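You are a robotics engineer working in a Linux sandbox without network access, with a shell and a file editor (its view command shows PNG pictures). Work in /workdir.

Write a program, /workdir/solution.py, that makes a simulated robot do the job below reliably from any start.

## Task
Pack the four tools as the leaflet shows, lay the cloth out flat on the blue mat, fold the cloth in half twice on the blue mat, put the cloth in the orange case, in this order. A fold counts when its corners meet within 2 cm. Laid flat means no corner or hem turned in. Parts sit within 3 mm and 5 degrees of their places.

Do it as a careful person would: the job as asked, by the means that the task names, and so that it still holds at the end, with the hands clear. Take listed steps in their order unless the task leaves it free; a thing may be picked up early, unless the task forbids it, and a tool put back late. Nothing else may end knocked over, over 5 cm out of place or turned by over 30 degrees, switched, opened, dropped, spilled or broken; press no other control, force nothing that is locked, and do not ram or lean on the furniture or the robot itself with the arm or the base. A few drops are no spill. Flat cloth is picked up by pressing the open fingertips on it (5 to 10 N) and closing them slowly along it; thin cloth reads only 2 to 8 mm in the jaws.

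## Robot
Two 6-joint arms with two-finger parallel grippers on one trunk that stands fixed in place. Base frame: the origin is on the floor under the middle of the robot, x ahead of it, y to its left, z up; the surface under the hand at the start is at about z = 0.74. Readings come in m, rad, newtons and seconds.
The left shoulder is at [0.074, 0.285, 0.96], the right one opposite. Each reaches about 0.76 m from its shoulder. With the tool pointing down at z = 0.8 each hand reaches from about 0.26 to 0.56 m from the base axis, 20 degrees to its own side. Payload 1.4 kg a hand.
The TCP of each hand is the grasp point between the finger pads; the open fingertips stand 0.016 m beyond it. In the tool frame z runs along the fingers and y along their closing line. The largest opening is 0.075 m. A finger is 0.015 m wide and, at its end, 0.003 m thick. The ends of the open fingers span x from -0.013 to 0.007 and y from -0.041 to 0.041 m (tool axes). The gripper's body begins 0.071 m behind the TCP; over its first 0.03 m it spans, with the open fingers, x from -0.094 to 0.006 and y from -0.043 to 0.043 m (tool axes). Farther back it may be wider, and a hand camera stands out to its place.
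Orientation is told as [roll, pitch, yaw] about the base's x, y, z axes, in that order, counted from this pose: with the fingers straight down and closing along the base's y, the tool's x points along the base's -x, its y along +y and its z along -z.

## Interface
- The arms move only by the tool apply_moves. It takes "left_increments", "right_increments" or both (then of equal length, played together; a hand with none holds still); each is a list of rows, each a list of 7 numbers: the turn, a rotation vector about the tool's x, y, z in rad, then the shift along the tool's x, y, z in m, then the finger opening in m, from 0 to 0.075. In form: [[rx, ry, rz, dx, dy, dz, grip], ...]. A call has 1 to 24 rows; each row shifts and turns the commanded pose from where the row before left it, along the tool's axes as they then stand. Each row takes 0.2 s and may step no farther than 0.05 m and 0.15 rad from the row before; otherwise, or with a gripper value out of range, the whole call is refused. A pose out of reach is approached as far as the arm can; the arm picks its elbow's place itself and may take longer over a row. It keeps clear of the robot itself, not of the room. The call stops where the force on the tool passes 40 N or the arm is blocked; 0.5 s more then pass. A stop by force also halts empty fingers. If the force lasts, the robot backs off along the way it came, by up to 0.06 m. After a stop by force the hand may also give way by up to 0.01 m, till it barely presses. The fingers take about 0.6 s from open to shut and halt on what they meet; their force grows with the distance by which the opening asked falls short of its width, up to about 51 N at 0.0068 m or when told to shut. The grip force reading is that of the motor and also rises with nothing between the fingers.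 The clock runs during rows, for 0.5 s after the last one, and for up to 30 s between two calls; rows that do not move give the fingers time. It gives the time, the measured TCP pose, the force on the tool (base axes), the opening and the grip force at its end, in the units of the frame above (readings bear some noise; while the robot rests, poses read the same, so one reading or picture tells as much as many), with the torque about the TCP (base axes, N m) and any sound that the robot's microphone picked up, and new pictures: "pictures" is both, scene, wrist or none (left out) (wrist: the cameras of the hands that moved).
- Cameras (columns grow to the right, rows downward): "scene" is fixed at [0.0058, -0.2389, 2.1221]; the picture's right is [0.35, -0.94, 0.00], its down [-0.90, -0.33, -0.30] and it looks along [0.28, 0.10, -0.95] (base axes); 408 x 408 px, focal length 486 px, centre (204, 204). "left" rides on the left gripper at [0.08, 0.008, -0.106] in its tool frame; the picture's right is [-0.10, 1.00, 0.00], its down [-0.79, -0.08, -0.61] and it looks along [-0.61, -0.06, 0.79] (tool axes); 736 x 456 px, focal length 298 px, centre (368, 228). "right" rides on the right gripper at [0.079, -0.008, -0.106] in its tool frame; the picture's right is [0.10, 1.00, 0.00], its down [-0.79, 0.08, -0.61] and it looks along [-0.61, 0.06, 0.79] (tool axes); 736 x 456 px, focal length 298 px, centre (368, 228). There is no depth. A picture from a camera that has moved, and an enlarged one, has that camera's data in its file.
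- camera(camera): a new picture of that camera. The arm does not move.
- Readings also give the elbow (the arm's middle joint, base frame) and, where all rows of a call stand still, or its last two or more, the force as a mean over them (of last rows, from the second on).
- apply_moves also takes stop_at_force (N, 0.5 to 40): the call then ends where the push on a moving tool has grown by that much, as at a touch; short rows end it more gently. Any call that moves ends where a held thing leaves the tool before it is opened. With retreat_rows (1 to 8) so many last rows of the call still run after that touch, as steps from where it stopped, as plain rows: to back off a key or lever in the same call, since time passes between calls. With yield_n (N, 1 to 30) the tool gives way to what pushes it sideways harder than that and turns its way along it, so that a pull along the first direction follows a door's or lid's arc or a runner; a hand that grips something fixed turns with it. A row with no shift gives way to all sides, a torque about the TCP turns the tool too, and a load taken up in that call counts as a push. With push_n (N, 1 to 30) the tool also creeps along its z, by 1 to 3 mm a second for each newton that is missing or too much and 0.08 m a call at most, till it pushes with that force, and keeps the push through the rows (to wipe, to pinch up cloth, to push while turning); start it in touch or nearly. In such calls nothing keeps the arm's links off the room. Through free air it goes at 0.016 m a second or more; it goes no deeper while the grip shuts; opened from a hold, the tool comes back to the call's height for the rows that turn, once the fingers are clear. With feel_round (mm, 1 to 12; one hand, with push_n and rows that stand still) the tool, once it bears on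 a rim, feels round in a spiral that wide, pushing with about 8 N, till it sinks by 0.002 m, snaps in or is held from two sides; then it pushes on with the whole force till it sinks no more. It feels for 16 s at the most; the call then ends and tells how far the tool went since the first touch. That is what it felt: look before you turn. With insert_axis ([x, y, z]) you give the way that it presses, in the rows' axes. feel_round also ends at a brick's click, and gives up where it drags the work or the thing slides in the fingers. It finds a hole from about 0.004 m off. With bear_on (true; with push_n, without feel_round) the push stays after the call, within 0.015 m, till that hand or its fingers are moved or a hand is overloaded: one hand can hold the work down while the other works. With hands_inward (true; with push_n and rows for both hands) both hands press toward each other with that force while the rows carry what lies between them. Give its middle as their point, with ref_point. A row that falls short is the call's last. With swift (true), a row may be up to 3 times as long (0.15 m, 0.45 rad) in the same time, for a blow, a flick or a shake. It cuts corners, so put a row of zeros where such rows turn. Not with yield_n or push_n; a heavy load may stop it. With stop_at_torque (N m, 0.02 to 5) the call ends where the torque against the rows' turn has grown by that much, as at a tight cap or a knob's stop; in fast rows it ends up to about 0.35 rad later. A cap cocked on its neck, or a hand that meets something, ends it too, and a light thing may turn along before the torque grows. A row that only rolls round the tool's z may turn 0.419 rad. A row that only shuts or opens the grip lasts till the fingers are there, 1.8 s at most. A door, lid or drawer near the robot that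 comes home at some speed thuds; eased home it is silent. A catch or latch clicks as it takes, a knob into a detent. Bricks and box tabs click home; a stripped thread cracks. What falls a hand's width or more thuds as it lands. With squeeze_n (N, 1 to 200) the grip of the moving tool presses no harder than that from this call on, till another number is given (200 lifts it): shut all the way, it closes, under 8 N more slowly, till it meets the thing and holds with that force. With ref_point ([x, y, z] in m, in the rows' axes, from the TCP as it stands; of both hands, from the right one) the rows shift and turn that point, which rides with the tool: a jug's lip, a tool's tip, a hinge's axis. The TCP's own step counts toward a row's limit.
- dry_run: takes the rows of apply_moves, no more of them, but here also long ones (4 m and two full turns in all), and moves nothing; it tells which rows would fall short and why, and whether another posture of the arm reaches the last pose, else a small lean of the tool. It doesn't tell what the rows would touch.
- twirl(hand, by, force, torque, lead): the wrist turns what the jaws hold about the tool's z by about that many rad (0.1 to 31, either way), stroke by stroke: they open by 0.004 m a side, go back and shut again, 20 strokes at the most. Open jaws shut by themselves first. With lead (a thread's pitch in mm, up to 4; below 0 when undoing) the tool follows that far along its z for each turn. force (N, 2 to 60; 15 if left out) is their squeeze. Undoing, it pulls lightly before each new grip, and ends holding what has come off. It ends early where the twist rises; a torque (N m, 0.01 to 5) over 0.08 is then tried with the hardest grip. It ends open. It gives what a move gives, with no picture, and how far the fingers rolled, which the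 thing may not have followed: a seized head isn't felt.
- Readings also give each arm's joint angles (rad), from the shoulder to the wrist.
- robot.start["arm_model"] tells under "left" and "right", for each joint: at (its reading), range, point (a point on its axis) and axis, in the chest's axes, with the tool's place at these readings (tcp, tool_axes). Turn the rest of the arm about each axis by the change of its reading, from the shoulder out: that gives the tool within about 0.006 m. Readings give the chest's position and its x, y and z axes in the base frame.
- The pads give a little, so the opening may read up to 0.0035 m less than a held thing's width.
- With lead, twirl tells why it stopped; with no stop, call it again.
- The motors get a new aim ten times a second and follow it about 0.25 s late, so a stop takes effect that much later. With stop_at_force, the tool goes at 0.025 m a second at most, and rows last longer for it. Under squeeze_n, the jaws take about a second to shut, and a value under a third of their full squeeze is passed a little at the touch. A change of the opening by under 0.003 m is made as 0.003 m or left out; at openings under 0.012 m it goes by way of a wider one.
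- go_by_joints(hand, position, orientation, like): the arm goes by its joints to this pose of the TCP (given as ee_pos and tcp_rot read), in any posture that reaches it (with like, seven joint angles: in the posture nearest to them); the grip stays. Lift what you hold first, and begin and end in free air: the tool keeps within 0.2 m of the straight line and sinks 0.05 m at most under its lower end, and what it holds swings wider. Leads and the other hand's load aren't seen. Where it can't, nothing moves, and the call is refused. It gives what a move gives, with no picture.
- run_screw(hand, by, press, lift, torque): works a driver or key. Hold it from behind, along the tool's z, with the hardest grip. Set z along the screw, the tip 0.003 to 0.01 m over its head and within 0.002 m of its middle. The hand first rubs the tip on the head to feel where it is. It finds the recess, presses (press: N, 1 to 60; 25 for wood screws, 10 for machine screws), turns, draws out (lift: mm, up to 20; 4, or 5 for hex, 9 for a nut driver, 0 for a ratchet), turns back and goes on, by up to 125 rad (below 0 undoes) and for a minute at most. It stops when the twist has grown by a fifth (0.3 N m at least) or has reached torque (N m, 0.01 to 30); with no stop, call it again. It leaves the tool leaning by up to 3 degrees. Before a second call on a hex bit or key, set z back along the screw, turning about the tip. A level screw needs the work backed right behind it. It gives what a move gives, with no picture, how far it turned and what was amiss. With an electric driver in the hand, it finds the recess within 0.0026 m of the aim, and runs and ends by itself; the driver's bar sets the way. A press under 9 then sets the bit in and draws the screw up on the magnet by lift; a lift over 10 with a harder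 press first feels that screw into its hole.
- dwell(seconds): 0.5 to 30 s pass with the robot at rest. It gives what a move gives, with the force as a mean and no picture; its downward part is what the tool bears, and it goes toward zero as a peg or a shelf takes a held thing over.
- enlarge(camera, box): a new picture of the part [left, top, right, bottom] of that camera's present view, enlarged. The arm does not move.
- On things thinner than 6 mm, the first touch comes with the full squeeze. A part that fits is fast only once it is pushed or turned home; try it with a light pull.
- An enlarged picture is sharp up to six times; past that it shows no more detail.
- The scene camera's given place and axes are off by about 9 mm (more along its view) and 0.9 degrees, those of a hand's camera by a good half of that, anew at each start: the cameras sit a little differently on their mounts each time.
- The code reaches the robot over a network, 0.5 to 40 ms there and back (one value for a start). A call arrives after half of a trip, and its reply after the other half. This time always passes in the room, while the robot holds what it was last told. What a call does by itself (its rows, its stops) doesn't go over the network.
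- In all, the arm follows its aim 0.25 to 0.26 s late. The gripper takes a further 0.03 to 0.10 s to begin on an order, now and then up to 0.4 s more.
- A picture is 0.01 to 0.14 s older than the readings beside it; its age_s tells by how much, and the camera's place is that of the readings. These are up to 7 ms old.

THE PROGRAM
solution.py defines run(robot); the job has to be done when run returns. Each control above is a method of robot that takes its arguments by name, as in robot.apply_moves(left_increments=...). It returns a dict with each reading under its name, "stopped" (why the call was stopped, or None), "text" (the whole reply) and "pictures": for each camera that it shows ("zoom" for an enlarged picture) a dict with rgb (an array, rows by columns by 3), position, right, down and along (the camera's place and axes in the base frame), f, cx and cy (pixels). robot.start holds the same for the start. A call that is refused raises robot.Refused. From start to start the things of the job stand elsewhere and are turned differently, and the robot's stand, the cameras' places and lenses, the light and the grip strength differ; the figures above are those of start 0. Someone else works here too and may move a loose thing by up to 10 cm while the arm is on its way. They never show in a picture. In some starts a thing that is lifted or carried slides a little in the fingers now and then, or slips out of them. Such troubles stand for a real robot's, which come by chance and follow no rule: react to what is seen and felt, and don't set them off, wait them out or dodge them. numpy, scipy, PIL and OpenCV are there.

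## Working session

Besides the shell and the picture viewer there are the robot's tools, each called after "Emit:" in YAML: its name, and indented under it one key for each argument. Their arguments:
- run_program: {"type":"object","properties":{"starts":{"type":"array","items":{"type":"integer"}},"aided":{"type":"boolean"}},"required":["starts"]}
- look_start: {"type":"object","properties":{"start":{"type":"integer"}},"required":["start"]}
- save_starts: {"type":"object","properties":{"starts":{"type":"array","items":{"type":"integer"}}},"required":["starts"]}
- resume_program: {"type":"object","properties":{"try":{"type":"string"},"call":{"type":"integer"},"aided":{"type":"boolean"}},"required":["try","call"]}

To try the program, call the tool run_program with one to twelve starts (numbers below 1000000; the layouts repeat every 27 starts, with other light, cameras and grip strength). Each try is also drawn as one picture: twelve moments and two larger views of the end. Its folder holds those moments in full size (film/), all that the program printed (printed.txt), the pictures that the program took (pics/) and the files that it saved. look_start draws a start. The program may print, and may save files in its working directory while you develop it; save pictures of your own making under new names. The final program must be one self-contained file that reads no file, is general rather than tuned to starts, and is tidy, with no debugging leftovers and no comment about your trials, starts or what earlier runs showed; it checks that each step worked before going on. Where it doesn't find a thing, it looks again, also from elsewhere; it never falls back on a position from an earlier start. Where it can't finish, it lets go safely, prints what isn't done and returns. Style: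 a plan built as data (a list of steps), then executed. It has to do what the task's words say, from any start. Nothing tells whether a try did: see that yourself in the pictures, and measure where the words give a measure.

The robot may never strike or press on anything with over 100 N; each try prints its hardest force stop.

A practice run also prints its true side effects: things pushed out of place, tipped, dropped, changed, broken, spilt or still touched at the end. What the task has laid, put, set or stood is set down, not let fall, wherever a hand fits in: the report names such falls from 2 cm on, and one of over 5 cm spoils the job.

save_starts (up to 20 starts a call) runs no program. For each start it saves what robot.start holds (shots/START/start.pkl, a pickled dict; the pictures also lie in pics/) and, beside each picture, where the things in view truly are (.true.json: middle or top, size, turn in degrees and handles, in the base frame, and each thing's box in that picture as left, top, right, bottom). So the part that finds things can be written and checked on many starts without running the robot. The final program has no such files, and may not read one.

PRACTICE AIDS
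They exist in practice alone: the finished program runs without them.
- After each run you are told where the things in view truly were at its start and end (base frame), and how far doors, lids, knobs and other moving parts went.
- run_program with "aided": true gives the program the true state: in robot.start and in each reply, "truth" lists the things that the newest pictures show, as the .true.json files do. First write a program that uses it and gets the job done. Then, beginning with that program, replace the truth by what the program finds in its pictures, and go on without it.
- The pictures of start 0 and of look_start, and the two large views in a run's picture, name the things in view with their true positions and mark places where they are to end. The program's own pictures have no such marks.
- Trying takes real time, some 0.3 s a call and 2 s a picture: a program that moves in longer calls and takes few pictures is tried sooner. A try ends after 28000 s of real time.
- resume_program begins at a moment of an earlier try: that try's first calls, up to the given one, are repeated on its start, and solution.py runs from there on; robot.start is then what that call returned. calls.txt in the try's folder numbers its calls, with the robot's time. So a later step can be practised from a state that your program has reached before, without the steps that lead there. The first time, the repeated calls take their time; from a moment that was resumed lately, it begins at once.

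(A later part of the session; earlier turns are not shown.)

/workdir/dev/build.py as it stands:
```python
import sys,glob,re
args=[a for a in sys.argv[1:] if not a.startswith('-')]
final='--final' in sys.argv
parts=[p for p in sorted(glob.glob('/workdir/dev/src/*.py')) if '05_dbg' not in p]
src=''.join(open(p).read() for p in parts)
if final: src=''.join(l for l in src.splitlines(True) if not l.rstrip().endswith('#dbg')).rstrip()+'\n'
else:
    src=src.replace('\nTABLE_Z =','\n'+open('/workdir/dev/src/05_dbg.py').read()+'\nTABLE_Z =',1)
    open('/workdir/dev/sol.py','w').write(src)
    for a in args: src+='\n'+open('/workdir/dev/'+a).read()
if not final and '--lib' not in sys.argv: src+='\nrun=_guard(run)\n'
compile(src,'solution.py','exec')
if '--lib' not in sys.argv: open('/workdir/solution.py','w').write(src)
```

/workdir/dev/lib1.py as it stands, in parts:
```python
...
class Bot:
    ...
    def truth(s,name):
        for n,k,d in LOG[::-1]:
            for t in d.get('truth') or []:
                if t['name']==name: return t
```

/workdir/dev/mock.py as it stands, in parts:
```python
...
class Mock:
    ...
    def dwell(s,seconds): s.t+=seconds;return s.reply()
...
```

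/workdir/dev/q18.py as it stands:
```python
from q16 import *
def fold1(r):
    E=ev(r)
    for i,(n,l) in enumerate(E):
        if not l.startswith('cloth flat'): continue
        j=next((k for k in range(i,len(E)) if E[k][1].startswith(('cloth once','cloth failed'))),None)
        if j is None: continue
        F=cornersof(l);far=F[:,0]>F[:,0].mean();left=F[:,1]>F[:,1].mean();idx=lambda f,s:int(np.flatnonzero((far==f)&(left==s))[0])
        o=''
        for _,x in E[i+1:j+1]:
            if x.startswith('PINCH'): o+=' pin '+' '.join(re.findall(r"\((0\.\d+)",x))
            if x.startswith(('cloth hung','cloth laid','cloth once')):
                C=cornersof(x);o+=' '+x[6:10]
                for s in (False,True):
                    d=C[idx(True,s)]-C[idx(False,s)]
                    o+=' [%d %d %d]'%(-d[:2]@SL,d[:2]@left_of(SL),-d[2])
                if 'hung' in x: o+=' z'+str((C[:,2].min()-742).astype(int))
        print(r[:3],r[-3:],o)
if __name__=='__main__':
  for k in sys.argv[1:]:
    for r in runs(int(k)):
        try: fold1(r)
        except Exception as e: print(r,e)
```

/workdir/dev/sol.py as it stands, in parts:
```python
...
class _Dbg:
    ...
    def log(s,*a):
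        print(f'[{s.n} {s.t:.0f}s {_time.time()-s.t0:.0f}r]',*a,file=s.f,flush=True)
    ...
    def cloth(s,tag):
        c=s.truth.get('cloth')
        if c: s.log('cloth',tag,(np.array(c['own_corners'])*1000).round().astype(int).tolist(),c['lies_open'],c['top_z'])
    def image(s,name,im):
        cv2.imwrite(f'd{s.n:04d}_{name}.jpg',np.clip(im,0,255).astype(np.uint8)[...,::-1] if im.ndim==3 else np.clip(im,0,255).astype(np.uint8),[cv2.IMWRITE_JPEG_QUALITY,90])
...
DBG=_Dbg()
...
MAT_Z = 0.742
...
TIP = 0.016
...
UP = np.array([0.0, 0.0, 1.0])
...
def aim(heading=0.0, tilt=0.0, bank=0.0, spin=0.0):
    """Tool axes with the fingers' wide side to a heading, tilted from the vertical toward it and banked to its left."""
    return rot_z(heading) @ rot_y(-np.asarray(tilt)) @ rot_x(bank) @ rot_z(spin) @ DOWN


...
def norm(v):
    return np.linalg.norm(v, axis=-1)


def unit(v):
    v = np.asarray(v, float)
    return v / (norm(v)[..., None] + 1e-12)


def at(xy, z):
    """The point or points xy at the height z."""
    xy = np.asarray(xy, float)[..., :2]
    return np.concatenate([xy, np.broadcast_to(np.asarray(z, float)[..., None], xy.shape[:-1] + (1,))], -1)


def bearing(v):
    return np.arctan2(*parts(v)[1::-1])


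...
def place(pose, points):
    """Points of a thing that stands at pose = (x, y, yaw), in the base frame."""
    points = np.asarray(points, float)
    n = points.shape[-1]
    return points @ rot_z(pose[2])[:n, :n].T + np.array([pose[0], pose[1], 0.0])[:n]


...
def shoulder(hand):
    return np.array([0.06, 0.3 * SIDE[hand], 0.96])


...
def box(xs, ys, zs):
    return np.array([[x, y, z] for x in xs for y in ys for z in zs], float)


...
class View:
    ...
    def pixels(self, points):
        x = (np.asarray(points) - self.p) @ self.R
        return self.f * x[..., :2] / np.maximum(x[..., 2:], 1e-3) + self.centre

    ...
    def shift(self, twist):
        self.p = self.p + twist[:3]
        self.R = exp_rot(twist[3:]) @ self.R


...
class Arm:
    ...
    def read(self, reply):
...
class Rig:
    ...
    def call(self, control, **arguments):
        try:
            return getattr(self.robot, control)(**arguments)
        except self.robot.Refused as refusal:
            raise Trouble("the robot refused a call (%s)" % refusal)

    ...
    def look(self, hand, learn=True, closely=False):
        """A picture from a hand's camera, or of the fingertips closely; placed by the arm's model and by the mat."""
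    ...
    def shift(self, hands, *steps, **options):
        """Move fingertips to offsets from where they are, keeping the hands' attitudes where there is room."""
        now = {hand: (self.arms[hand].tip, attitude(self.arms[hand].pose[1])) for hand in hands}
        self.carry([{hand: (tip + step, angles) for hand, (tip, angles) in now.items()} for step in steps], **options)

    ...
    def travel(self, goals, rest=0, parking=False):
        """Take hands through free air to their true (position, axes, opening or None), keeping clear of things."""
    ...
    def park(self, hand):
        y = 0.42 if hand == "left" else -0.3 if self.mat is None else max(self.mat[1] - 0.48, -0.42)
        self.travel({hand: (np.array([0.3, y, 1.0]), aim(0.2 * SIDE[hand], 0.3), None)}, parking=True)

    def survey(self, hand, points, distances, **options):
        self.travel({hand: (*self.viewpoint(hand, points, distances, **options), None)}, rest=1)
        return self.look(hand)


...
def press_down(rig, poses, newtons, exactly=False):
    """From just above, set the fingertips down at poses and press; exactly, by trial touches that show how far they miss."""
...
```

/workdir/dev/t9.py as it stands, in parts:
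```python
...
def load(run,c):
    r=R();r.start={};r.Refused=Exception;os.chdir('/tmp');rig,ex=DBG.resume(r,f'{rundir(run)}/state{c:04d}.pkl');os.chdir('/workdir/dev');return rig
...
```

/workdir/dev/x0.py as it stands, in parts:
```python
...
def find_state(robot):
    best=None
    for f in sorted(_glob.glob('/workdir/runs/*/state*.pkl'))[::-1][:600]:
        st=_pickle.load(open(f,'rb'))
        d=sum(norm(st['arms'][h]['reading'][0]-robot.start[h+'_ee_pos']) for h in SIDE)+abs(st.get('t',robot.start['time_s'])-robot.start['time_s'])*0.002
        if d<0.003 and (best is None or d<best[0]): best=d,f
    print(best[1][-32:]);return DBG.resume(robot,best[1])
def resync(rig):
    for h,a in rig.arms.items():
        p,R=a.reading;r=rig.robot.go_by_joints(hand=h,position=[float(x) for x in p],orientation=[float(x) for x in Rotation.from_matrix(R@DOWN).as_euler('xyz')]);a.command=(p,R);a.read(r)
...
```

```bash
cd /workdir/dev; cat src/40_rig.py
```

```text
# ------------------------------------------------------------------ motion

FINGERTIP_WINDOW = [245, 120, 491, 272]


class Rig:
    """Moves and looks in true coordinates."""

    def __init__(self, robot):
        self.robot = robot
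        self.arms = {hand: Arm(hand, robot.start) for hand in SIDE}
        self.mat = None
        self.poses, self.blocks, self.packed, self.sheet = {}, {}, set(), None
        self.jammed = self.bumped = False
        DBG.start(self)  #dbg

    def call(self, control, **arguments):
        try:
            return getattr(self.robot, control)(**arguments)
        except self.robot.Refused as refusal:
            raise Trouble("the robot refused a call (%s)" % refusal)

    def take_in(self, reply):
        for arm in self.arms.values():
            arm.read(reply)

    def play(self, tracks, **options):
        """One call of rows that lead through tracks; tell whether all of them ran."""
        ways = {hand: [(*self.arms[hand].command, self.arms[hand].grip)] + track for hand, track in tracks.items()}
        rows = {hand + "_increments": [np.r_[log_rot(R0.T @ R), R0.T @ (p - p0), np.clip(grip, 0, OPEN)].round(7).tolist()
                                       for (p0, R0, _), (p, R, grip) in zip(way, way[1:])] for hand, way in ways.items()}
        reply = self.call("apply_moves", pictures="none", **rows, **options)
        self.take_in(reply)
        shortfalls = {key.split()[0]: str(note) for key, note in reply.items() if "out of reach" in key}
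        notes = " ".join([reply["stopped"] or "", *shortfalls.values()])
        last = min(map(int, re.findall(r"row (\d+)", notes)), default=24)
        for hand, way in ways.items():
            arm = self.arms[hand]
            (p0, R0, _), (p, R, arm.grip) = way[:max(last, 1) + 1][-2:]
            short = re.search(r"short by ([\d.]+) m", shortfalls.get(hand, ""))
            share = min(float(short[1]) / (norm(p - p0) + 1e-9), 1) if short else 0
            arm.command = arm.reading if reply["stopped"] else (p + share * (p0 - p), R @ exp_rot(share * log_rot(R.T @ R0)))
            arm.adrift |= bool(notes.strip())
        self.jammed, self.bumped = "other arm" in notes, "outside" in notes or "force" in notes
        return not notes.strip()

    def follow(self, tracks, rest=0, **options):
        """Follow lists of (reading position, reading axes, opening), one list a hand; tell whether all of it ran."""
        tracks = {hand: track + track[-1:] * rest for hand, track in tracks.items()}
        return all(self.play({hand: track[first:first + 24] for hand, track in tracks.items()}, **options)
                   for first in range(0, len(next(iter(tracks.values()))), 24))

    def recover(self):
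        """After a call that was cut short, in free air: part jammed arms, and tell the robot where its aim is taken to be."""
        if self.jammed:
            self.follow({hand: [(arm.command[0] + [0.0, 0.02 * SIDE[hand], 0.008], arm.command[1], arm.grip)]
                         for hand, arm in self.arms.items()})
        for hand, arm in self.arms.items():
            if arm.adrift:
                p, R = arm.command
                with contextlib.suppress(Trouble):
                    self.take_in(self.call("go_by_joints", hand=hand, position=p.tolist(), like=arm.angles,
                                           orientation=Rotation.from_matrix(R @ DOWN).as_euler("xyz").tolist()))
                    arm.adrift = False

    def trace(self, stops, step=0.035, rows=1, **options):
        """Take hands straight from stop to stop; each maps a hand to its true (position, axes, opening or None)."""
        tracks = {hand: [] for hand in stops[0]}
        last = {hand: (*self.arms[hand].command, self.arms[hand].grip) for hand in tracks}
        for stop in stops:
            ways, count = {}, rows
            for hand, (p, R, grip) in stop.items():
                before, q = last[hand], self.arms[hand].joints_for(np.asarray(p, float), R)
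                if joint_room(q) < -0.02:
                    raise Trouble("a pose is out of the %s arm's reach" % hand)
                last[hand] = (*forward(hand, q)[:2], before[2] if grip is None else grip)
                shift, turn = last[hand][0] - before[0], log_rot(before[1].T @ last[hand][1])
                ways[hand] = before, shift, turn, last[hand][2] - before[2]
                count = max(count, int(np.ceil(max(norm(shift) / step, norm(turn) / 0.14))))
            for hand, ((p, R, grip), shift, turn, widening) in ways.items():
                tracks[hand] += [(p + u * shift, R @ exp_rot(u * turn), grip + u * widening)
                                 for u in np.linspace(0, 1, count + 1)[1:]]
        return self.follow(tracks, **options)

    def go(self, hand, p, R, grip=None, **options):
        return self.trace([{hand: (p, R, grip)}], **options)

    def set_grip(self, hand, grip, rows=1, **options):
        arm = self.arms[hand]
        return self.follow({hand: [(*arm.command, width) for width in np.linspace(arm.grip, grip, rows + 1)[1:]]},
                           **options)

    def nudge(self, hand, shift, rows):
        """Shift a hand's command, which keeps the offset at which the soft arm follows it."""
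        arm = self.arms[hand]
        return self.follow({hand: [(arm.command[0] + share * shift, arm.command[1], arm.grip)
                                   for share in np.linspace(0, 1, rows + 1)[1:]]}, rest=1)

    def settle(self, poses, within=0.0008, tries=4):
        """Correct the commands till the hands truly rest at their poses."""
        for _ in range(tries):
            tracks = {}
            for hand, (p, R) in poses.items():
                arm = self.arms[hand]
                shift, turn = p - arm.pose[0], log_rot(R @ arm.pose[1].T)
                DBG.log("settle", hand, np.round(shift * 1000, 1), np.round(np.degrees(turn), 1))  #dbg
                if norm(shift) > within or norm(turn) > 20 * within:
                    share = min(0.9, 0.03 / (norm(shift) + 1e-9), 0.1 / (norm(turn) + 1e-9))
                    tracks[hand] = [(arm.command[0] + share * shift, exp_rot(share * turn) @ arm.command[1], arm.grip)]
            if not tracks:
                break
            self.follow(tracks)

    def look(self, hand, learn=True, closely=False):
        """A picture from a hand's camera, or of the fingertips closely; placed by the arm's model and by the mat."""
        arm = self.arms[hand]
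        if closely:
            picture = self.call("enlarge", camera=hand, box=FINGERTIP_WINDOW)["pictures"]["zoom"]
        else:
            picture = self.call("camera", camera=hand)["pictures"][hand]
        view = View(picture, arm.gain)
        view.p, view.R, slopes = arm.camera(arm.q, arm.travel)
        other = self.arms[OTHER[hand]]
        links = [centre + box(*[(-radius, radius)] * 3) * 0.8 for centre, radius in zip(other.balls, BALL_RADII)]
        solids = arm.solids(False) + other.solids(True) + links[len(HAND_BALLS):] + [PLATFORM]
        view.blocked = grown(view.shadow(solids), view.f / 45)
        if learn and not closely and self.mat is not None:
            before = view.p, view.R  #dbg
            evidence = register(view, self.mat, slopes @ arm.spread @ slopes.T + 2 * VIEW_SPREAD)
            DBG.log("register", hand, evidence is not None, np.round((view.p - before[0]) * 1000, 1), np.round(np.degrees(log_rot(view.R @ before[1].T)), 2))  #dbg
            if evidence:
                arm.learn(view, evidence)
        DBG.view(hand, view, picture)  #dbg
        return view

    def room(self, pose, balls, opening, blocks):
        """The least gap between an arm, in each of many postures, and some blocks."""
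        p, R, count, gap = pose[0], pose[1], len(HAND_BALLS), np.ones(len(balls))
        for block in blocks:
            gaps = block.distance(balls[:, :-3]) - BALL_RADII[:-3]
            of_hand = gaps[:, :count].min(1)
            near = of_hand < 0.025 + opening / 2
            of_hand[near] = block.distance(carried(hand_points(round(opening * 1000)), p[near], R[near])).min(1)
            gap = np.min([gap, of_hand, gaps[:, count:].min(1)], 0)
        return gap

    def gaps(self, postures, opening, skip=(), commands=None):
        """For many postures of one arm or both: each arm's room, and the gap between the arms.

        The robot keeps clear of itself where it reckons its commanded postures to be, so those gaps count too.
        """
        found, balls, count = [], {}, len(HAND_BALLS)
        blocks = BODY + [block for name, some in self.blocks.items() if name not in skip for block in some]
        for hand, arm in self.arms.items():
            pose = arm.true_pose(np.reshape(postures.get(hand, arm.q), (-1, 6)))
            reckoned = forward(hand, np.reshape((commands or postures).get(hand, arm.q), (-1, 6)))
            true, told = balls[hand] = np.array([link_balls(*pose), link_balls(*reckoned)])
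            if hand in postures:
                own = np.concatenate([told[:, -6:], reckoned[2][:, :1], reckoned[2][:, :1] - 0.08 * UP], 1)
                found.append(np.min([ball_gap(told[:, :count], own, BALL_RADII[:count, None] + 0.045),
                                     carried(HAND_CORNERS, *pose[:2])[..., 2].min(1) - MAT_Z + 0.008,
                                     self.room(pose, true, opening, blocks), self.room(reckoned, told, opening, BODY)], 0))
                if arm.load is not None and not skip:
                    load = carried(arm.load, *pose[:2])
                    found.append(np.min([block.distance(load) for block in blocks] + [load[..., 2] - TABLE_Z - 0.018], (0, 2)))
        if not set(skip) & set(SIDE):
            found.append(ball_gap(*balls.values(), BALL_RADII[:, None] + BALL_RADII).min(0))
        return np.stack(found, -1).reshape(next(iter(postures.values())).shape[:-1] + (-1,))

    def lack(self, postures, opening, skip=(), gap=0.018, slack=0.07, commands=None):
        """How much postures lack room or reach: zero if they have plenty, one if they have none to spare."""
        reach = np.stack([joint_room(q) for q in (commands or postures).values()], -1)
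        gaps = self.gaps(postures, opening, skip, commands)
        return norm(np.maximum(1 - np.concatenate([gaps / gap, reach / slack], -1), 0))

    def posed(self, wishes, last=None, opening=0.0, **options):
        """Poses for {hand: (fingertips, attitude)} that have room, with attitudes near these and the last ones.

        Gives the poses by hand, and how much they lack room.
        """
        tips, wanted = (np.array(values, float) for values in zip(*wishes.values()))
        last = np.array([attitude((last[hand] if last else self.arms[hand].pose)[1]) for hand in wishes])
        outward = bearing(tips - [shoulder(hand) for hand in wishes])
        last[:, 0] = outward + wrap(last[:, 0] - outward)
        wanted[:, 0] = np.clip(last[:, 0] + wrap(wanted[:, 0] - last[:, 0]), outward - 1.95, outward + 1.95)

        def poses(angles):
            axes = aim(*parts(angles))
            return {hand: (tips[k] - TIP * axes[..., k, :, 2], axes[..., k, :, :]) for k, hand in enumerate(wishes)}

        def lack(angles):
            return self.lack({hand: self.arms[hand].joints_for(*pose) for hand, pose in poses(angles).items()},
                             opening, **options)

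        def cost(angles):
            return ((angles - wanted) ** 2 + 0.5 * (angles - last) ** 2).sum((1, 2)) + 6 * lack(angles) ** 2

        best = minimise(cost, np.linspace(wanted, last, 4), 0.3)
        return poses(best), lack(best)

    def carry(self, stops, grip=None, skip=(), **options):
        """Take hands through stops of {hand: (fingertips, attitude)}, leaning and turning them where room needs it."""
        goals, poses = [], None
        for stop in stops:
            poses, lack = self.posed(stop, poses, max(grip or 0, *(self.arms[hand].grip for hand in stop)), skip=skip)
            if lack > 0.7: DBG.log("tight", round(lack, 2), {h: (np.round(g[0], 3).tolist(), np.round(np.degrees(attitude(g[1]))).tolist(), round(joint_room(self.arms[h].joints_for(*g)), 2)) for h, g in poses.items()}, np.round(self.gaps({h: self.arms[h].joints_for(*g) for h, g in poses.items()}, 0), 3))  #dbg
            if lack > 1.5:
                raise Trouble("the arms have no room for a move")
            goals.append({hand: (*pose, grip) for hand, pose in poses.items()})
        for _ in range(3):
            if self.trace(goals, **options):
                return
            self.recover()
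            away = [sum(norm(p - self.arms[hand].pose[0]) for hand, (p, _, _) in goal.items()) for goal in goals]
            goals = goals[min(int(np.argmin(away)) + 1, len(goals) - 1):]
        raise Trouble("the arms were stopped on their way")

    def shift(self, hands, *steps, **options):
        """Move fingertips to offsets from where they are, keeping the hands' attitudes where there is room."""
        now = {hand: (self.arms[hand].tip, attitude(self.arms[hand].pose[1])) for hand in hands}
        self.carry([{hand: (tip + step, angles) for hand, (tip, angles) in now.items()} for step in steps], **options)

    def viewpoint(self, hand, points, distances, upright=1.0, away_from=(), lowest=0.84, count=4000):
        """A tool pose from which the hand's camera sees points well, from other directions than the given eyes."""
        arm = self.arms[hand]
        points = np.asarray(points, float)
        middle = points.mean(0)
        lens_p, lens_R = arm.lens()
        draw = np.random.default_rng(len(away_from)).uniform
        heading = bearing(middle - shoulder(hand)) + draw(-1.0, 1.0, count)
        angles = np.c_[heading, -draw(-0.5, 1.2, count), draw(-1.3, 1.3, count) * draw(0, 1, count)]
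        axes = Rotation.from_euler("ZYZ", angles).as_matrix() @ DOWN
        camera = View({"rgb": np.zeros((456, 736, 3)), "f": 297.6, "cx": 368, "cy": 228, "position": lens_p,
                       **dict(zip(("right", "down", "along"), lens_R.T))}, 1.0)
        camera.blocked = grown(camera.shadow(finger_solids(arm.grip) + HAND_BODY), 12)
        spot = lens_p + unit(camera.sight(draw((200, 30), (536, 260), (count, 2))) @ lens_R.T) * draw(
            *distances, (count, 1))
        tcp = middle - np.einsum("nij,nj->ni", axes, spot)
        eyes = tcp + axes @ lens_p
        pixels = camera.pixels(np.einsum("nji,nmj->nmi", axes, points - tcp[:, None]))
        seen = camera.free(pixels) & ((pixels > 12) & (pixels < camera.size - 12)).all(-1)
        rays = unit(points - eyes[:, None])
        ledge = (PLATFORM[-1, 2] - eyes[:, None, 2]) / np.minimum(rays[..., 2], -1e-3)
        seen &= (eyes[:, None, 0] + ledge * rays[..., 0] > PLATFORM[-1, 0] + 0.01) | (points[:, 2] > PLATFORM[-1, 2])
        for centre, radius in zip(self.arms[OTHER[hand]].balls, BALL_RADII):
            depth = np.einsum("nmi,ni->nm", rays, centre - eyes)
            seen &= (norm(centre - eyes)[:, None] ** 2 - depth ** 2 > radius ** 2) | (depth < 0)
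        score = (4 * seen.mean(1) + 2 * upright * -rays[..., 2].mean(1) - 0.5 * norm(eyes - middle) / distances[1]
                 - 0.3 * norm(tcp - arm.pose[0]) - 0.1 * np.abs(angles[:, 2]))
        for eye in away_from:
            score += 2 * np.minimum(norm(unit(eyes - middle) - unit(eye - middle)), 0.5)
        postures = arm.joints_for(tcp, axes)
        order = [i for i in np.argsort(-score) if tcp[i, 2] > lowest and eyes[i, 0] > 0.2 and joint_room(postures[i]) > 0.05]
        for first in range(0, len(order), 100):
            some = np.array(order[first:first + 100])
            for i in some[self.gaps({hand: postures[some]}, arm.grip).min(1) > 0.03]:
                DBG.log("viewpoint", hand, np.round(tcp[i], 2), np.round(angles[i], 2), seen[i].mean())  #dbg
                return tcp[i], axes[i]
        raise Trouble("no place to look from")

    def route(self, goals, opening):
        """Postures, by step and hand, that lead through free air to the goals' poses; None if no way is found."""
        arms = [self.arms[hand] for hand in goals]
        start = np.array([inverse(arm.hand, *arm.command) for arm in arms])
        end = np.array([arm.joints_for(np.asarray(p, float), R) for arm, (p, R, _) in zip(arms, goals.values())])

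        def way(detours, count):
            bends = np.maximum(1 - 3 * np.abs(np.linspace(0, 1, count)[:, None] - [1 / 3, 2 / 3]), 0)
            return np.linspace(start, end, count) + np.einsum("ck,...khj->...chj", bends, detours)

        def spare(postures):
            """How far each step is from having too little room, which may be less near a tight start or end."""
            by_hand = dict(zip(goals, np.moveaxis(postures, -2, 0)))
            heights = [self.arms[hand].true_pose(q)[0][..., 2:] - MAT_Z - 0.035 for hand, q in by_hand.items()]
            gaps = np.concatenate([self.gaps(by_hand, opening), joint_room(postures) / 2, *heights], -1)
            run = 0.04 * np.cumsum(np.abs(np.diff(postures, axis=-3, prepend=postures[..., :1, :, :])).max((-1, -2)), -1)
            need = np.minimum(gaps[..., :1, :] + run[..., None], gaps[..., -1:, :] + (run[..., -1:] - run)[..., None])
            return (gaps - np.minimum(need, 0.025) + 0.004).min(-1), gaps.min(-1)

        def cost(detours):
            postures = way(detours, 22)
            length = norm(np.diff(postures, axis=1) * [1.5, 1.5, 1.5, 1, 1, 0.7]).max(-1).sum(-1)
            return length + 60 * np.maximum(-spare(postures)[0], 0).sum(-1)

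        best = np.zeros((2,) + start.shape)
        if spare(way(best, 40))[0].min() < 0:
            lifts = np.array([[inverse(arm.hand, forward(arm.hand, q)[0] + 0.03 * UP, forward(arm.hand, q)[1]) - q
                               for arm, q in zip(arms, postures)] for postures in (start, end)]).clip(-0.2, 0.2)
            waits = np.array([start - end, end - start]) / 3
            seeds = [high * lifts + waits * np.reshape(wait, (2, 1, 1)) for high in (0, 1.5, 3, 5)
                     for wait in itertools.product((0, 1), repeat=2)]
            for spread in (0.15, 0.5):
                best = minimise(cost, seeds + [best], spread, rounds=4, count=40)
                if spare(way(best, 40))[0].min() > -0.006:
                    break
        postures = way(best, 121)
        margin, gaps = spare(postures)
        DBG.log("travel", list(goals), round(np.abs(best).max(), 2), round(margin.min(), 3), round(gaps.min(), 3))  #dbg
        return postures if margin.min() > -0.012 and gaps.min() > min(0.003, gaps[[0, -1]].min() - 0.006) else None

    def travel(self, goals, rest=0, parking=False):
        """Take hands through free air to their true (position, axes, opening or None), keeping clear of things."""
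        grips = {hand: self.arms[hand].grip if grip is None else grip for hand, (_, _, grip) in goals.items()}
        for attempt in range(3):
            self.recover()
            postures = self.route(goals, max(*grips.values(), *(self.arms[hand].grip for hand in goals)))
            if postures is None:
                idle = [hand for hand in SIDE if not self.arms[hand].holding and (len(goals) == 2 or hand not in goals)]
                if attempt >= len(idle) or parking:
                    break
                self.park(idle[attempt])
                continue
            poses = [forward(hand, postures[:, k])[:2] for k, hand in enumerate(goals)]
            picked = [0]
            for i in range(1, len(postures)):
                if i + 1 == len(postures) or any(
                        norm(p[i + 1] - p[picked[-1]]) > 0.046 or norm(log_rot(R[picked[-1]].T @ R[i + 1])) > 0.145
                        for p, R in poses):
                    picked.append(i)
            if self.follow({hand: [(p[i], R[i], grips[hand]) for i in picked[1:]] for hand, (p, R) in zip(goals, poses)},
                           rest=rest):
                return
            if self.bumped and not self.jammed:
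                break
        raise Trouble("no clear way for the %s arm" % " and ".join(goals))

    def park(self, hand):
        y = 0.42 if hand == "left" else -0.3 if self.mat is None else max(self.mat[1] - 0.48, -0.42)
        self.travel({hand: (np.array([0.3, y, 1.0]), aim(0.2 * SIDE[hand], 0.3), None)}, parking=True)

    def survey(self, hand, points, distances, **options):
        self.travel({hand: (*self.viewpoint(hand, points, distances, **options), None)}, rest=1)
        return self.look(hand)
```

```bash
cd /workdir/dev; python - <<'E'
import pickle,glob,numpy as np
for r in ('056_start120','056_start121','056_start127'):
  for f in sorted(glob.glob(f'/workdir/runs/{r}/state*.pkl')):
    s=pickle.load(open(f,'rb'));c=s['truth']['cloth']
    if c['lies_open']>0.8: print(r,s['n'],round(s['t']),(np.array(c['own_corners'])*1000).round().astype(int).tolist(),c['lies_open'],c['top_z'])
E
```

```text
056_start120 114 222 [[520, -125, 744], [533, 180, 756], [267, 178, 765], [241, -102, 746]] 0.87 0.765
056_start120 125 239 [[544, -125, 743], [542, 180, 756], [267, 182, 764], [241, -102, 746]] 0.92 0.764
056_start120 140 263 [[538, -127, 743], [542, 180, 756], [253, 196, 753], [224, -109, 746]] 0.95 0.756
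056_start120 151 281 [[522, -122, 743], [528, 179, 756], [225, 195, 754], [209, -112, 746]] 0.97 0.756
056_start120 162 299 [[506, -98, 743], [506, 192, 756], [203, 218, 754], [201, -90, 746]] 0.93 0.756
056_start120 173 318 [[553, -97, 743], [543, 192, 756], [240, 207, 754], [237, -99, 745]] 0.95 0.756
056_start120 184 334 [[551, -118, 743], [541, 189, 756], [249, 186, 759], [237, -114, 745]] 0.96 0.759
056_start120 241 454 [[553, -102, 743], [563, 182, 743], [264, 198, 758], [257, -96, 747]] 0.86 0.766
056_start120 252 471 [[519, -103, 743], [519, 200, 746], [217, 198, 759], [205, -96, 749]] 0.94 0.759
056_start120 263 488 [[546, -102, 743], [553, 197, 750], [246, 200, 757], [237, -100, 748]] 0.94 0.757
056_start120 274 505 [[544, -71, 743], [554, 229, 747], [246, 236, 755], [245, -68, 747]] 0.94 0.755
056_start121 147 303 [[292, 227, 742], [523, 182, 743], [570, -90, 746], [267, -83, 743]] 0.82 0.775
056_start121 158 320 [[261, 226, 745], [528, 169, 743], [522, -118, 748], [238, -72, 743]] 0.91 0.771
056_start121 173 349 [[247, 209, 746], [512, 140, 743], [488, -147, 747], [213, -79, 746]] 0.95 0.763
056_start121 184 366 [[270, 197, 746], [559, 144, 743], [542, -144, 745], [251, -94, 743]] 0.96 0.752
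056_start121 199 392 [[261, 188, 745], [544, 128, 743], [513, -167, 745], [224, -109, 743]] 0.98 0.752
056_start121 210 411 [[306, 194, 744], [595, 129, 743], [553, -161, 745], [266, -98, 743]] 0.97 0.751
056_start121 225 437 [[289, 179, 745], [570, 109, 743], [526, -182, 746], [257, -105, 747]] 0.97 0.752
056_start121 268 521 [[221, 181, 743], [520, 179, 743], [535, -120, 743], [270, -109, 745]] 0.91 0.758
056_start127 77 162 [[498, 133, 741], [257, 78, 743], [226, -189, 743], [531, -172, 746]] 0.84 0.769
056_start127 88 179 [[500, 111, 746], [241, 70, 748], [217, -224, 743], [529, -191, 745]] 0.86 0.764
056_start127 103 202 [[489, 95, 754], [215, 39, 755], [215, -262, 744], [520, -199, 746]] 0.87 0.763
056_start127 114 215 [[485, 79, 758], [215, 36, 757], [211, -269, 746], [518, -213, 746]] 0.88 0.763
056_start127 125 232 [[485, 90, 749], [182, 64, 753], [198, -244, 743], [505, -219, 745]] 0.97 0.753
056_start127 136 249 [[519, 90, 744], [213, 53, 753], [239, -250, 747], [552, -218, 746]] 0.99 0.753
```

```bash
cd /workdir/dev; cat > e35.py <<'E'
def mine(rig,p):
    T=DBG.truth;m=rig.mat;return at(place((*m[:2],m[2]),np.array(p[:2])-T['blue mat']['top'][:2]),p[2])
def closeup(rig,hand,k,tag,n=2,dist=(0.13,0.19)):
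    c=mine(rig,DBG.truth['cloth']['own_corners'][k]);pts=c+box((-0.025,0.025),(-0.025,0.025),(0,));eyes=[]
    for i in range(n):
        v=rig.survey(hand,pts,dist,upright=-0.3 if i else 1,away_from=eyes,lowest=0.80);eyes.append(v.p)
        u=v.pixels(c);r=v.f*0.05/norm(c-v.p)
        b=[max(u[0]-r,0),max(u[1]-r*0.75,0),min(u[0]+r,736),min(u[1]+r*0.75,456)]
        pic=rig.call('enlarge',camera=hand,box=[int(x) for x in b])['pictures']['zoom'];DBG.image(f'{tag}{i}',pic['rgb']);DBG.log(tag,i,np.round(v.p-c,3))
def run(robot):
    rig,extra=find_state(robot);resync(rig);rig.park('right')
    closeup(rig,'left',1,'a',3);closeup(rig,'left',2,'b',3);DBG.cloth('before')
    c=mine(rig,DBG.truth['cloth']['own_corners'][1]);mid=mine(rig,DBG.truth['cloth']['centre']);inw=unit((mid-c)[:2])
    R=aim(bearing(c[:2]-shoulder('left')[:2]),0.0);p=at(c[:2]+0.006*inw,MAT_Z)-TIP*R[:,2]
    rig.travel({'left':(p+0.04*UP,R,0.0)});press_down(rig,{'left':(p,R)},15.0,True);rig.look('left');DBG.cloth('pressed')
    rig.robot.dwell(seconds=8);rig.shift(['left'],0.05*UP,step=0.02,rest=1);rig.look('left');DBG.cloth('lifted')
    rig.robot.dwell(seconds=5);closeup(rig,'left',1,'c',1);DBG.cloth('later')
E
python build.py x0.py e35.py; sed -n 148,153p ../runs/056_start120/calls.txt | cut -c1-120
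```

```text
148 279.3 s apply_moves
149 279.4 s camera
150 279.5 s camera
151 280.9 s dwell
152 285.4 s apply_moves
153 287.1 s apply_moves
```

Emit:
resume_program:
  try: "056_start120"
  call: 151
  aided: true

```text
start 120: the program ran to its end; ended at 331 s after 32 calls; force stops 0; side effects: none; picture: runs/057_start120/film.png
truly, at the start (base frame, m): screen spray middle [0.61, -0.463, 0.793], turned -37.0 degrees; module puller middle [0.695, -0.345, 0.772], turned 145.0 degrees; dusting brush middle [0.587, -0.3, 0.785], turned -177.0 degrees; pocket torch middle [0.545, -0.362, 0.782], turned 134.0 degrees; cloth middle [0.421, 0.413, 0.76], its own corners [[0.311, 0.414, 0.741], [0.374, 0.382, 0.741], [0.491, 0.346, 0.742], [0.475, 0.528, 0.743]], 23% lying open; blue mat top [0.36, 0.06, 0.742], turned -90.0 degrees; orange case top [0.288, -0.275, 0.744], turned -90.0 degrees; service case middle [0.325, -0.275, 0.758], turned -90.0 degrees; brush holder middle [0.52, -0.245, 0.749], turned -90.0 degrees; case leaflet middle [0.702, 0.046, 0.873], turned -83.0 degrees
truly, at the end (base frame, m): screen spray middle [0.61, -0.463, 0.793], turned -37.0 degrees; module puller middle [0.695, -0.345, 0.772], turned 145.0 degrees; dusting brush middle [0.587, -0.3, 0.785], turned -177.0 degrees; pocket torch middle [0.545, -0.362, 0.782], turned 134.0 degrees; cloth middle [0.371, 0.038, 0.744], its own corners [[0.522, -0.122, 0.743], [0.528, 0.18, 0.755], [0.225, 0.195, 0.754], [0.209, -0.112, 0.746]], 97% lying open; blue mat top [0.36, 0.06, 0.742], turned -90.0 degrees; orange case top [0.288, -0.275, 0.744], turned -90.0 degrees; case leaflet middle [0.702, 0.046, 0.873], turned -83.0 degrees; service case middle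 [0.325, -0.275, 0.758], turned -90.0 degrees; brush holder middle [0.52, -0.245, 0.749], turned -90.0 degrees
/runs/056_start120/state0151.pkl
```

```bash
cd /workdir/runs/057_start120; grep -v "register\|travel\|viewpoint" dbg.txt; python - <<'E'
import glob,cv2,numpy as np
f=sorted(glob.glob('d*.jpg'));print(f)
im=[cv2.resize(cv2.imread(x),(520,390)) for x in f][:6]
cv2.imwrite('/workdir/dev/m1.png',np.vstack([np.hstack(im[:3]),np.hstack(im[3:6])]))
E
```

```text
[157 288s 782r] a 0 [-0.033  0.048  0.145]
[160 292s 788r] a 1 [-0.082  0.104  0.036]
[163 296s 794r] a 2 [-0.086 -0.091  0.047]
[166 300s 800r] b 0 [-0.    -0.008  0.153]
[169 304s 806r] b 1 [0.061 0.138 0.036]
[172 307s 811r] b 2 [0.041 0.097 0.099]
[172 307s 811r] cloth before [[522, -122, 743], [528, 179, 756], [225, 195, 754], [209, -112, 746]] 0.97 0.756
[174 311s 816r] touch {'left': [-0.5, -1.3]}
[175 312s 819r] pressed 15.0 {'left': [-1.0, -1.0, -2.0]}
[176 312s 820r] cloth pressed [[522, -122, 743], [532, 182, 742], [225, 195, 754], [209, -112, 746]] 0.97 0.754
[179 323s 842r] cloth lifted [[522, -122, 743], [528, 180, 755], [225, 195, 754], [209, -112, 746]] 0.97 0.755
[183 331s 850r] c 0 [-0.036  0.05   0.141]
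[183 331s 850r] cloth later [[522, -122, 743], [528, 180, 755], [225, 195, 754], [209, -112, 746]] 0.97 0.755
['d0157_a0.jpg', 'd0160_a1.jpg', 'd0163_a2.jpg', 'd0166_b0.jpg', 'd0169_b1.jpg', 'd0172_b2.jpg', 'd0183_c0.jpg']
```

View /workdir/dev/m1.png

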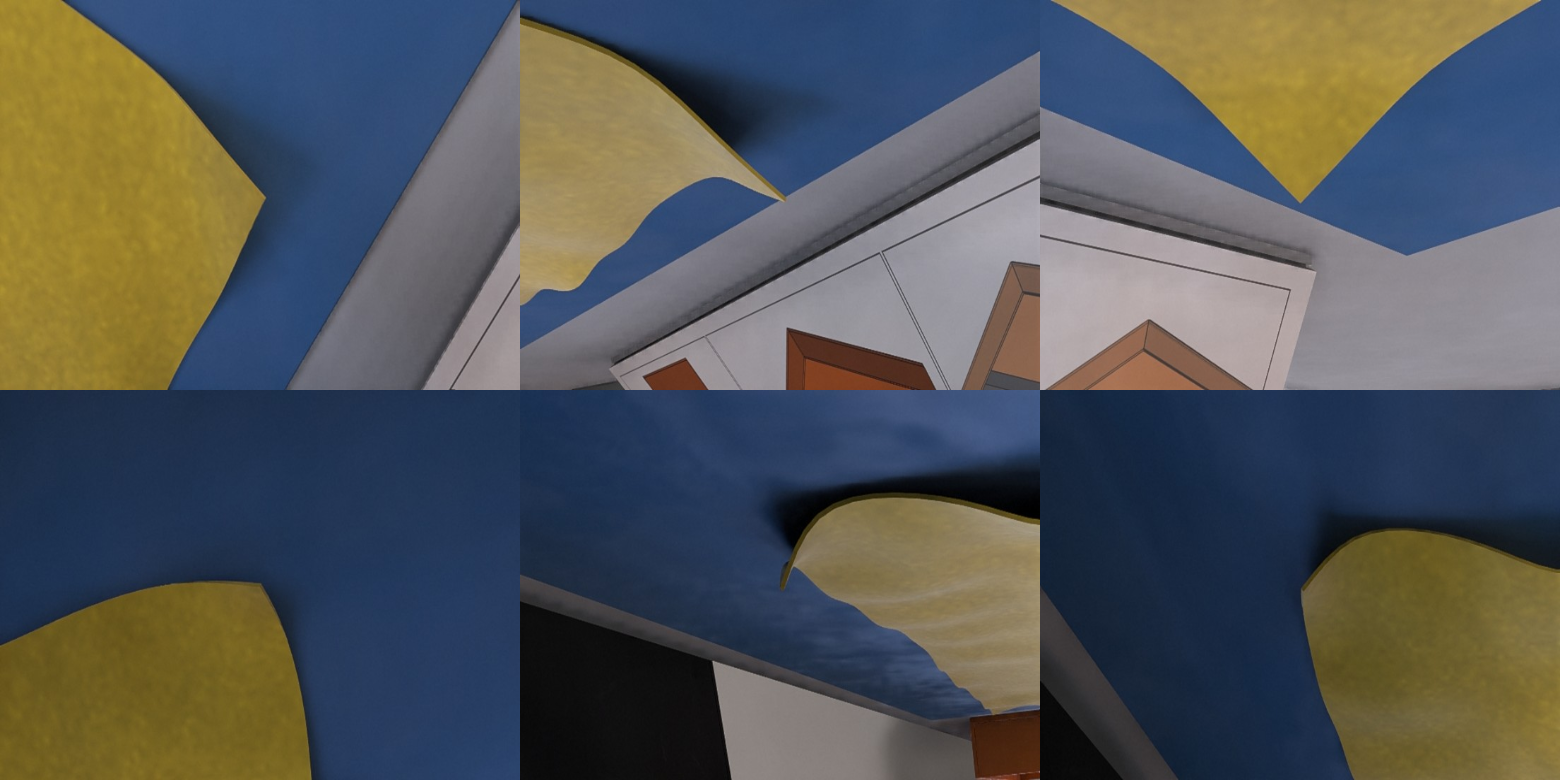

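```bash
cd /workdir/dev; python - <<'E'
import pickle,glob,numpy as np,collections,re
D=collections.defaultdict(dict)
for d in sorted(glob.glob('/workdir/runs/0[2-5]*_start*')):
    st=int(d.split('start')[1]);Z=[]
    try: L=open(d+'/dbg.txt').read()
    except: continue
    if 'cloth once' in L: L=L[:L.index('cloth once')]
    ns=set(int(x) for x in re.findall(r'checkpoint (\d+)',L))
    for f in sorted(glob.glob(d+'/state*.pkl')):
        if int(f[-8:-4]) not in ns: continue
        s=pickle.load(open(f,'rb'));c=s.get('truth',{}).get('cloth')
        if c and c.get('lies_open',0)>0.9:
            P=np.array(c['own_corners']);face=np.sign(sum(P[i,0]*P[(i+1)%4,1]-P[i,1]*P[(i+1)%4,0] for i in range(4)))
            Z.append(np.r_[P[:,2]*1000-743,face])
    if len(Z)>=2:
        Z=np.array(Z);Z=Z[Z[:,4]==Z[-1,4]];D[st][d[14:17]]='AB'[int(Z[-1,4]>0)]+','.join('%d'%z for z in np.median(Z[:,:4],0))
for st in sorted(D):
    if len(D[st])>1: print(st,'  '.join(f'{k}:{v}' for k,v in D[st].items()))
E
```

```text
0 025:B5,9,0,9  026:B1,14,0,2
4 025:B3,15,0,8  026:B0,17,4,0
5 025:B0,9,0,3  026:B0,8,4,0
18 025:B0,15,3,0  026:B4,8,0,0
25 025:A1,0,3,5  026:B0,10,1,0
110 048:A4,0,0,0  056:B0,3,0,0
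111 048:B3,0,4,0  056:B0,6,0,0
114 048:A9,3,0,0  056:A0,0,0,0
117 048:A1,0,9,0  056:A8,0,0,0
120 048:A0,0,0,0  056:B0,13,12,3
121 048:B0,7,0,13  056:A2,0,2,0
123 048:B0,15,10,8  056:A0,0,0,0
125 048:B0,0,1,0  056:A0,0,0,0
127 048:A2,0,0,0  056:B3,10,2,2
129 048:A0,0,0,0  056:A1,1,0,0
130 048:A0,0,0,0  056:A0,0,0,0
133 048:A0,0,8,0  056:A0,0,0,0
```

```bash
cd /workdir/dev; cat q19.py; python q18.py 56 | cut -c1-220; python q19.py 56 | cut -c1-220
```

```text
from q16 import *
def fold2(r):
    E=ev(r)
    for i,(n,l) in enumerate(E):
        if not l.startswith('cloth flat'): continue
        F=cornersof(l);far=F[:,0]>F[:,0].mean();left=F[:,1]>F[:,1].mean();idx=lambda f,s:int(np.flatnonzero((far==f)&(left==s))[0])
        order=[idx(True,False),idx(False,False),idx(False,True),idx(True,True)] # bottom..top
        k=next((k for k in range(i,len(E)) if E[k][1].startswith(('cloth once','cloth failed'))),None)
        if k is None or 'failed' in E[k][1]: continue
        j=next((j for j in range(k+1,len(E)) if E[j][1].startswith(('cloth stowed','cloth failed','cloth flat'))),len(E)-1)
        o=''
        for _,x in E[k+1:j+1]:
            if x.startswith('shut'): o+=' '+re.findall(r"\((0\.\d+)",x)[0][1:]
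            if x.startswith('beneath'): o+=' b'+x.split()[1]
            if x.startswith(('cloth hung','cloth laid','cloth twice')):
                C=cornersof(x)[order];d=C-C.mean(0)
                o+='\n      '+x[6:10]+' out %s left %s z %s gap %d'%((-d[:,:2]@SPINEWARD).round().astype(int),(d[:,:2]@left_of(SPINEWARD)).round().astype(int),(C[:,2]-743).astype(int),gaps(C,2))
            if x.startswith('sides') and 'twic' in o and 'sides' not in o: o+=' '+x.split('] 0.')[0]+'] '+x.split('] ')[3][:6]
        print(r[:3],r[-3:],o)
if __name__=='__main__':
  for k in sys.argv[1:]:
    for r in runs(int(k)): fold2(r)
056 110  pin 0.0019 0.0019 hung [-16 -6 2] [-2 -3 1] z35 laid [0 -5 4] [-7 -2 0] once [0 -6 5] [-6 -1 0]
056 111  pin 0.0018 0.002 hung [-21 -5 4] [-3 5 1] z38 laid [1 -9 14] [-2 5 1] once [2 -8 14] [-2 5 1]
056 114  pin 0.0018 0.0018 hung [-9 4 0] [0 -7 -11] z40 laid [-6 2 1] [-24 -13 -10] once [-6 2 1] [-23 -14 -10]
056 117  pin 0.002 0.002 hung [-18 0 -4] [0 -2 -2] z39 laid [-12 -5 0] [0 -6 0] once [-10 -6 0] [0 -5 0]
056 123  pin 0.0017 0.0017 hung [0 0 1] [-5 -5 0] z39 laid [-2 0 0] [-2 -1 0] once [-2 0 0] [-1 -2 0]
056 127  pin 0.0018 0.0018 hung [-25 0 -4] [-15 8 4] z37 laid [-11 0 0] [-3 10 11] once [-9 0 0] [-3 10 11]
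056 129  pin 0.002 0.0018 hung [-9 10 -5] [-1 2 0] z40 laid [-8 8 0] [-12 4 -3] once [-7 8 -1] [-12 4 -4]
056 130  pin 0.0018 0.0018 hung [0 3 -5] [0 6 5] z40 laid [-20 4 -2] [-4 4 0] once [-21 5 -2] [-5 4 0]
056 110  .0044 .0032 b0.38
      hung out [ -6 -10  10   6] left [ 0  8 -1 -7] z [32 41 38 32] gap 23
      laid out [ 0 -8  3  5] left [ 0  1  2 -4] z [0 0 2 1] gap 13
      twic out [ 0 -8  4  5] left [ 1  2  1 -3] z [0 0 2 1] gap 14 sides [146 147 135 151] [-4 -3  2 -3] [5 9 4 6] 0.243 
056 111  .0032 b0.27
      hung out [ -6 -18  15   8] left [-7  5  6 -4] z [36 49 43 35] gap 33
      laid out [  4 -20   7   9] left [-9  9  3 -4] z [0 0 4 1] gap 31
      twic out [  4 -20   7   9] left [-9  9  3 -4] z [0 0 3 1] gap 31 sides [144 134 143 153] [-3  1 -4 -2] [ 6  9 13  4] 0.244 
056 114  .0083 b0.15
      hung out [-21 -18  19  20] left [-19   3   2  15] z [40 42 43 57] gap 55
      laid out [  5  -3  11 -13] left [-17  -1   1  18] z [ 0  0 10 12] gap 41
      twic out [  5  -4  11 -13] left [-17  -1   0  17] z [ 0  0 10 12] gap 40 sides [134 161 127 162] [-2  4 15 -5] [ 3 10 -2 12] 0.237 
056 117  .0041 b0.0
      hung out [ -7 -15  10  12] left [-12  -8  12   8] z [41 55 44 42] gap 33
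      laid out [  1 -17   9   8] left [ -7 -11   7  10] z [7 2 0 1] gap 33
      twic out [  1 -17   8   7] left [ -7 -11   8  11] z [7 2 0 0] gap 32 sides [147 135 122 159] [-6 -2 -3 -8] [10 14  6 12] 0.247 
056 123  .0083 b0.0
      hung out [-9 -8  9  8] left [-9 -1 10  0] z [40 41 43 42] gap 26
      laid out [-2 -7  4  4] left [-5 -1  6  1] z [1 0 1 0] gap 13
      twic out [-2 -7  4  4] left [-5 -1  6  1] z [1 0 1 0] gap 13 sides [144 151 137 152] [-3 -3  2 -2] [ 9 11  2  3] 0.246 
056 127  .0046 b0.0
      hung out [-14 -23  44  -7] left [ -8   5  23 -20] z [36 39 54 37] gap 70
      laid out [ 1  0 -3  1] left [ -5   7  14 -16] z [ 2  0 12  3] gap 31
      twic out [ 2  0 -3  1] left [ -5   7  14 -16] z [ 2  0 12  2] gap 31 sides [132 149 137 147] [-2 -6  0 -2] [ 4 17  9  5] 0.239 
056 129  .0027 b0.02
      hung out [ -7 -12  10   9] left [ 0  3  0 -3] z [41 45 51 40] gap 23
      laid out [ 2 -7  1  4] left [ 2 -3  4 -3] z [0 0 6 7] gap 13
      twic out [ 3 -7  0  4] left [ 2 -2  4 -3] z [0 0 7 8] gap 13 sides [144 165 150 141] [-4 10 13 -3] [6 5 3 6] 0.24 [
056 130  .0072 b0.0
      hung out [-13 -13   9  18] left [10 -6  5 -9] z [39 43 42 30] gap 37
      laid out [-5 -7  4  8] left [ 12  -4   2 -10] z [0 0 2 1] gap 25
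      twic out [-6 -7  4  8] left [ 11  -4   2 -10] z [0 0 2 1] gap 25 sides [145 132 151 151] [-3  5 -2 -2] [4 5 6 5] 0.237 
```

```bash
cd /workdir/dev; python q31.py 49 | tr -d '\n' | sed 's/049 /\n/g' | sed 's/ b[0-9,]*//g; s/ [-0-9]*\/[-0-9]*//g' | cut -c1-330; echo; for s in 120 121 125 133; do grep -h "edge \|stretch\|cloth hung\|cloth laid\|cloth released\|PINCH" ../runs/056_start$s/dbg.txt | cut -d']' -f2- | cut -c1-150 > /tmp/l$s; done; python - <<'E'
for s,k in ((120,3),(121,5),(125,1)):
    L=open(f'/tmp/l{s}').read().split('\n');i=[j for j,l in enumerate(L) if l.startswith(' edge')][k]
    print(s);print('\n'.join(L[i:i+8]))
E
```

```text
200  !not toe seen: screen !not toe seen: screen !there is no room to gr !there is no room to gr !there is no room to gr !Trouble('the screen sp !there is no room to gr !there is no room to gr !there is no room to gr !there is no room to gr !there is no room to gr !there is no room to gr !Trouble('the screen sp
201  OPEN a62 LAY a79 | s+43x a84 | s-55x a85 | s-30x a83 LAY a88 | s-55x a97 | s+41x a98 | s-30x a99 | s+31x a98 LAY a92 | s-53x a99 | s+38x a99 | s-32x a99 FLAT
202  OPEN a64 LAY a65 LAY a60 LAY a24 OPEN a25 LAY a39 LAY a77 LAY a89 | s+55x a95 | s+50x a93 | s-55x a96 | s-44x a94 LAY a93 | s+55x a95 | s+48x a95 | s-55x a95 FLAT
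203  !the dustingrush has  !the dustingrush has  !the dustingrush has  !the dustingrush has  !the dustingrush has  !the dustingrush has  !Trouble('the dusting !the dustingrush has  !the dustingrush has  !the dustingrush has  !the dustingrush has  !the dustingrush has  !the dustingrush has  !Trouble('the dusting
204  !the screen spray does  !the screen spray does  a22 OPEN a79 LAY a91 | s-48x a91 | s+52x a95 | s-31x a95 | s+40x a99 LAY a92 | s-55x a97 | s+36x a100 | s-25x a101 | s+13x a101 FLAT
205  OPEN a27 LAY a34 LAY a79 | s-55x a85 | s-55y a92 | s-28x a96 | s+55x a97 LAY a84 | s+55x a97 | s+46x a98 | s-55x a97 | s-40x a95 LAY a91 | s-55x a97 | s-28x a98 | s+55x a98 FLAT
206  !the module puller has  a25 OPEN a23 LAY a32 LAY a20 LAY a47 LAY a72 LAY a89 | s+46x a95 | s-52x a96 | s+55x a99 | s-55x a100 LAY a92 | s+39x a98 | s-55x a97 | s+51x a100 | s-46x a100 LAY a83 | s+27x a88 | s-55x a93 | s+47x a97 | s-54x a97 LAY
207  OPEN a47 LAY a75 LAY a89 | s+55x a88 | s+43x a89 | s-55x a89 | s-55x a89 LAY a90 | s+55x a88 | s+43x a89 | s-55x a95 | s-55x a96 LAY a85 | s+55x a95 | s+48x a96 | s+55y a98 | s-55x a100 LAY a85 | s-25x a89 | s+55x a90 | s+55x
208  OPEN a31 LAY a41 LAY a70 LAY a90 | s+30x a94 | s-52x a94 | s+45x a95 | s-37x a96 LAY a89 | s+30x a93 | s-55x a94 | s+48x a98 FLAT
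209  !the module puller slip !the module puller slip !not toe seen: module !not toe seen: module !not toe seen: module !not toe seen: module !not toe seen: module !Trouble('the module pu !the module puller has  !not toe seen: pocket !not toe seen: module !not toe seen: pocket !not toe seen: pocket !not toe seen: module !Trouble(
210  OPEN a82 | s+55x a84 | s+50x a81 | s-55x a89 | s-55x a92 LAY a90 | s+55x a99 FLAT
211  !the pocket torch slipp !the pocket torch slipp a15 OPEN a27 LAY a29 LAY a47 LAY a79 | s+25x a84 | s-55y a87 | s-55x a90 | s+48x a93 LAY a89 | s-55x a99 FLAT

120
 edge [[0.233, -0.109], [0.542, -0.105]] False 1.0
 PINCH 0.042 {'right': (0.0019, [-40.0, -7.0], [0.276, -0.081]), 'left': (0.0015, [-38.0, 25.0], [0.494, -0.072])}
 stretch 0.265 0.223
 cloth hung [[282, 203, 1028], [161, 175, 822], [217, -50, 784], [251, -71, 1015]] 0.18 1.066
 cloth laid [[546, 197, 743], [272, 147, 751], [247, -61, 758], [519, -85, 743]] 0.71 0.79
 cloth released [[553, 199, 743], [275, 147, 749], [247, -61, 758], [549, -97, 752]] 0.76 0.789
 edge [[0.236, -0.049], [0.543, -0.086]] False -1.0
 PINCH 0.042 {'left': (0.0019, [21.0, -6.0], [0.283, -0.025]), 'right': (0.0019, [23.0, 10.0], [0.502, -0.054])}
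121
 edge [[0.521, -0.207], [0.575, 0.095]] False 1.0
 PINCH 0.042 {'right': (0.0014, [79.0, -4.0], [0.476, -0.183]), 'left': (0.0, [-98.0, 17.0], [0.516, 0.07])}
 PINCH 0.044 {'left': (0.0017, [-97.0, 16.0], [0.515, 0.069])}
 stretch 0.302 0.268
 cloth hung [[205, 220, 850], [243, 171, 1014], [260, -123, 1006], [244, -75, 831]] 0.1 1.073
 cloth laid [[336, 244, 743], [516, 173, 754], [496, -110, 743], [300, -66, 743]] 0.7 0.81
 cloth released [[341, 246, 743], [525, 167, 750], [510, -108, 743], [303, -65, 743]] 0.72 0.771
 edge [[0.362, 0.225], [0.309, -0.076]] False -1.0
125
 edge [[0.536, -0.132], [0.53, 0.175]] False 1.0
 PINCH 0.042 {'right': (0.0016, [94.0, -2.0], [0.506, -0.089]), 'left': (0.0, [-88.0, 9.0], [0.502, 0.135])}
 PINCH 0.044 {'left': (0.0, [-91.0, 7.0], [0.501, 0.135])}
 PINCH 0.052 {'left': (0.0019, [-91.0, 7.0], [0.497, 0.135])}
 stretch 0.273 0.237
 cloth hung [[222, -104, 1025], [193, -58, 810], [222, 202, 792], [243, 194, 1015]] 0.1 1.06
 cloth laid [[542, -107, 776], [302, -89, 745], [272, 189, 743], [519, 196, 743]] 0.74 0.799
 cloth released [[522, -117, 743], [310, -89, 744], [275, 187, 743], [540, 184, 743]] 0.72 0.772
```

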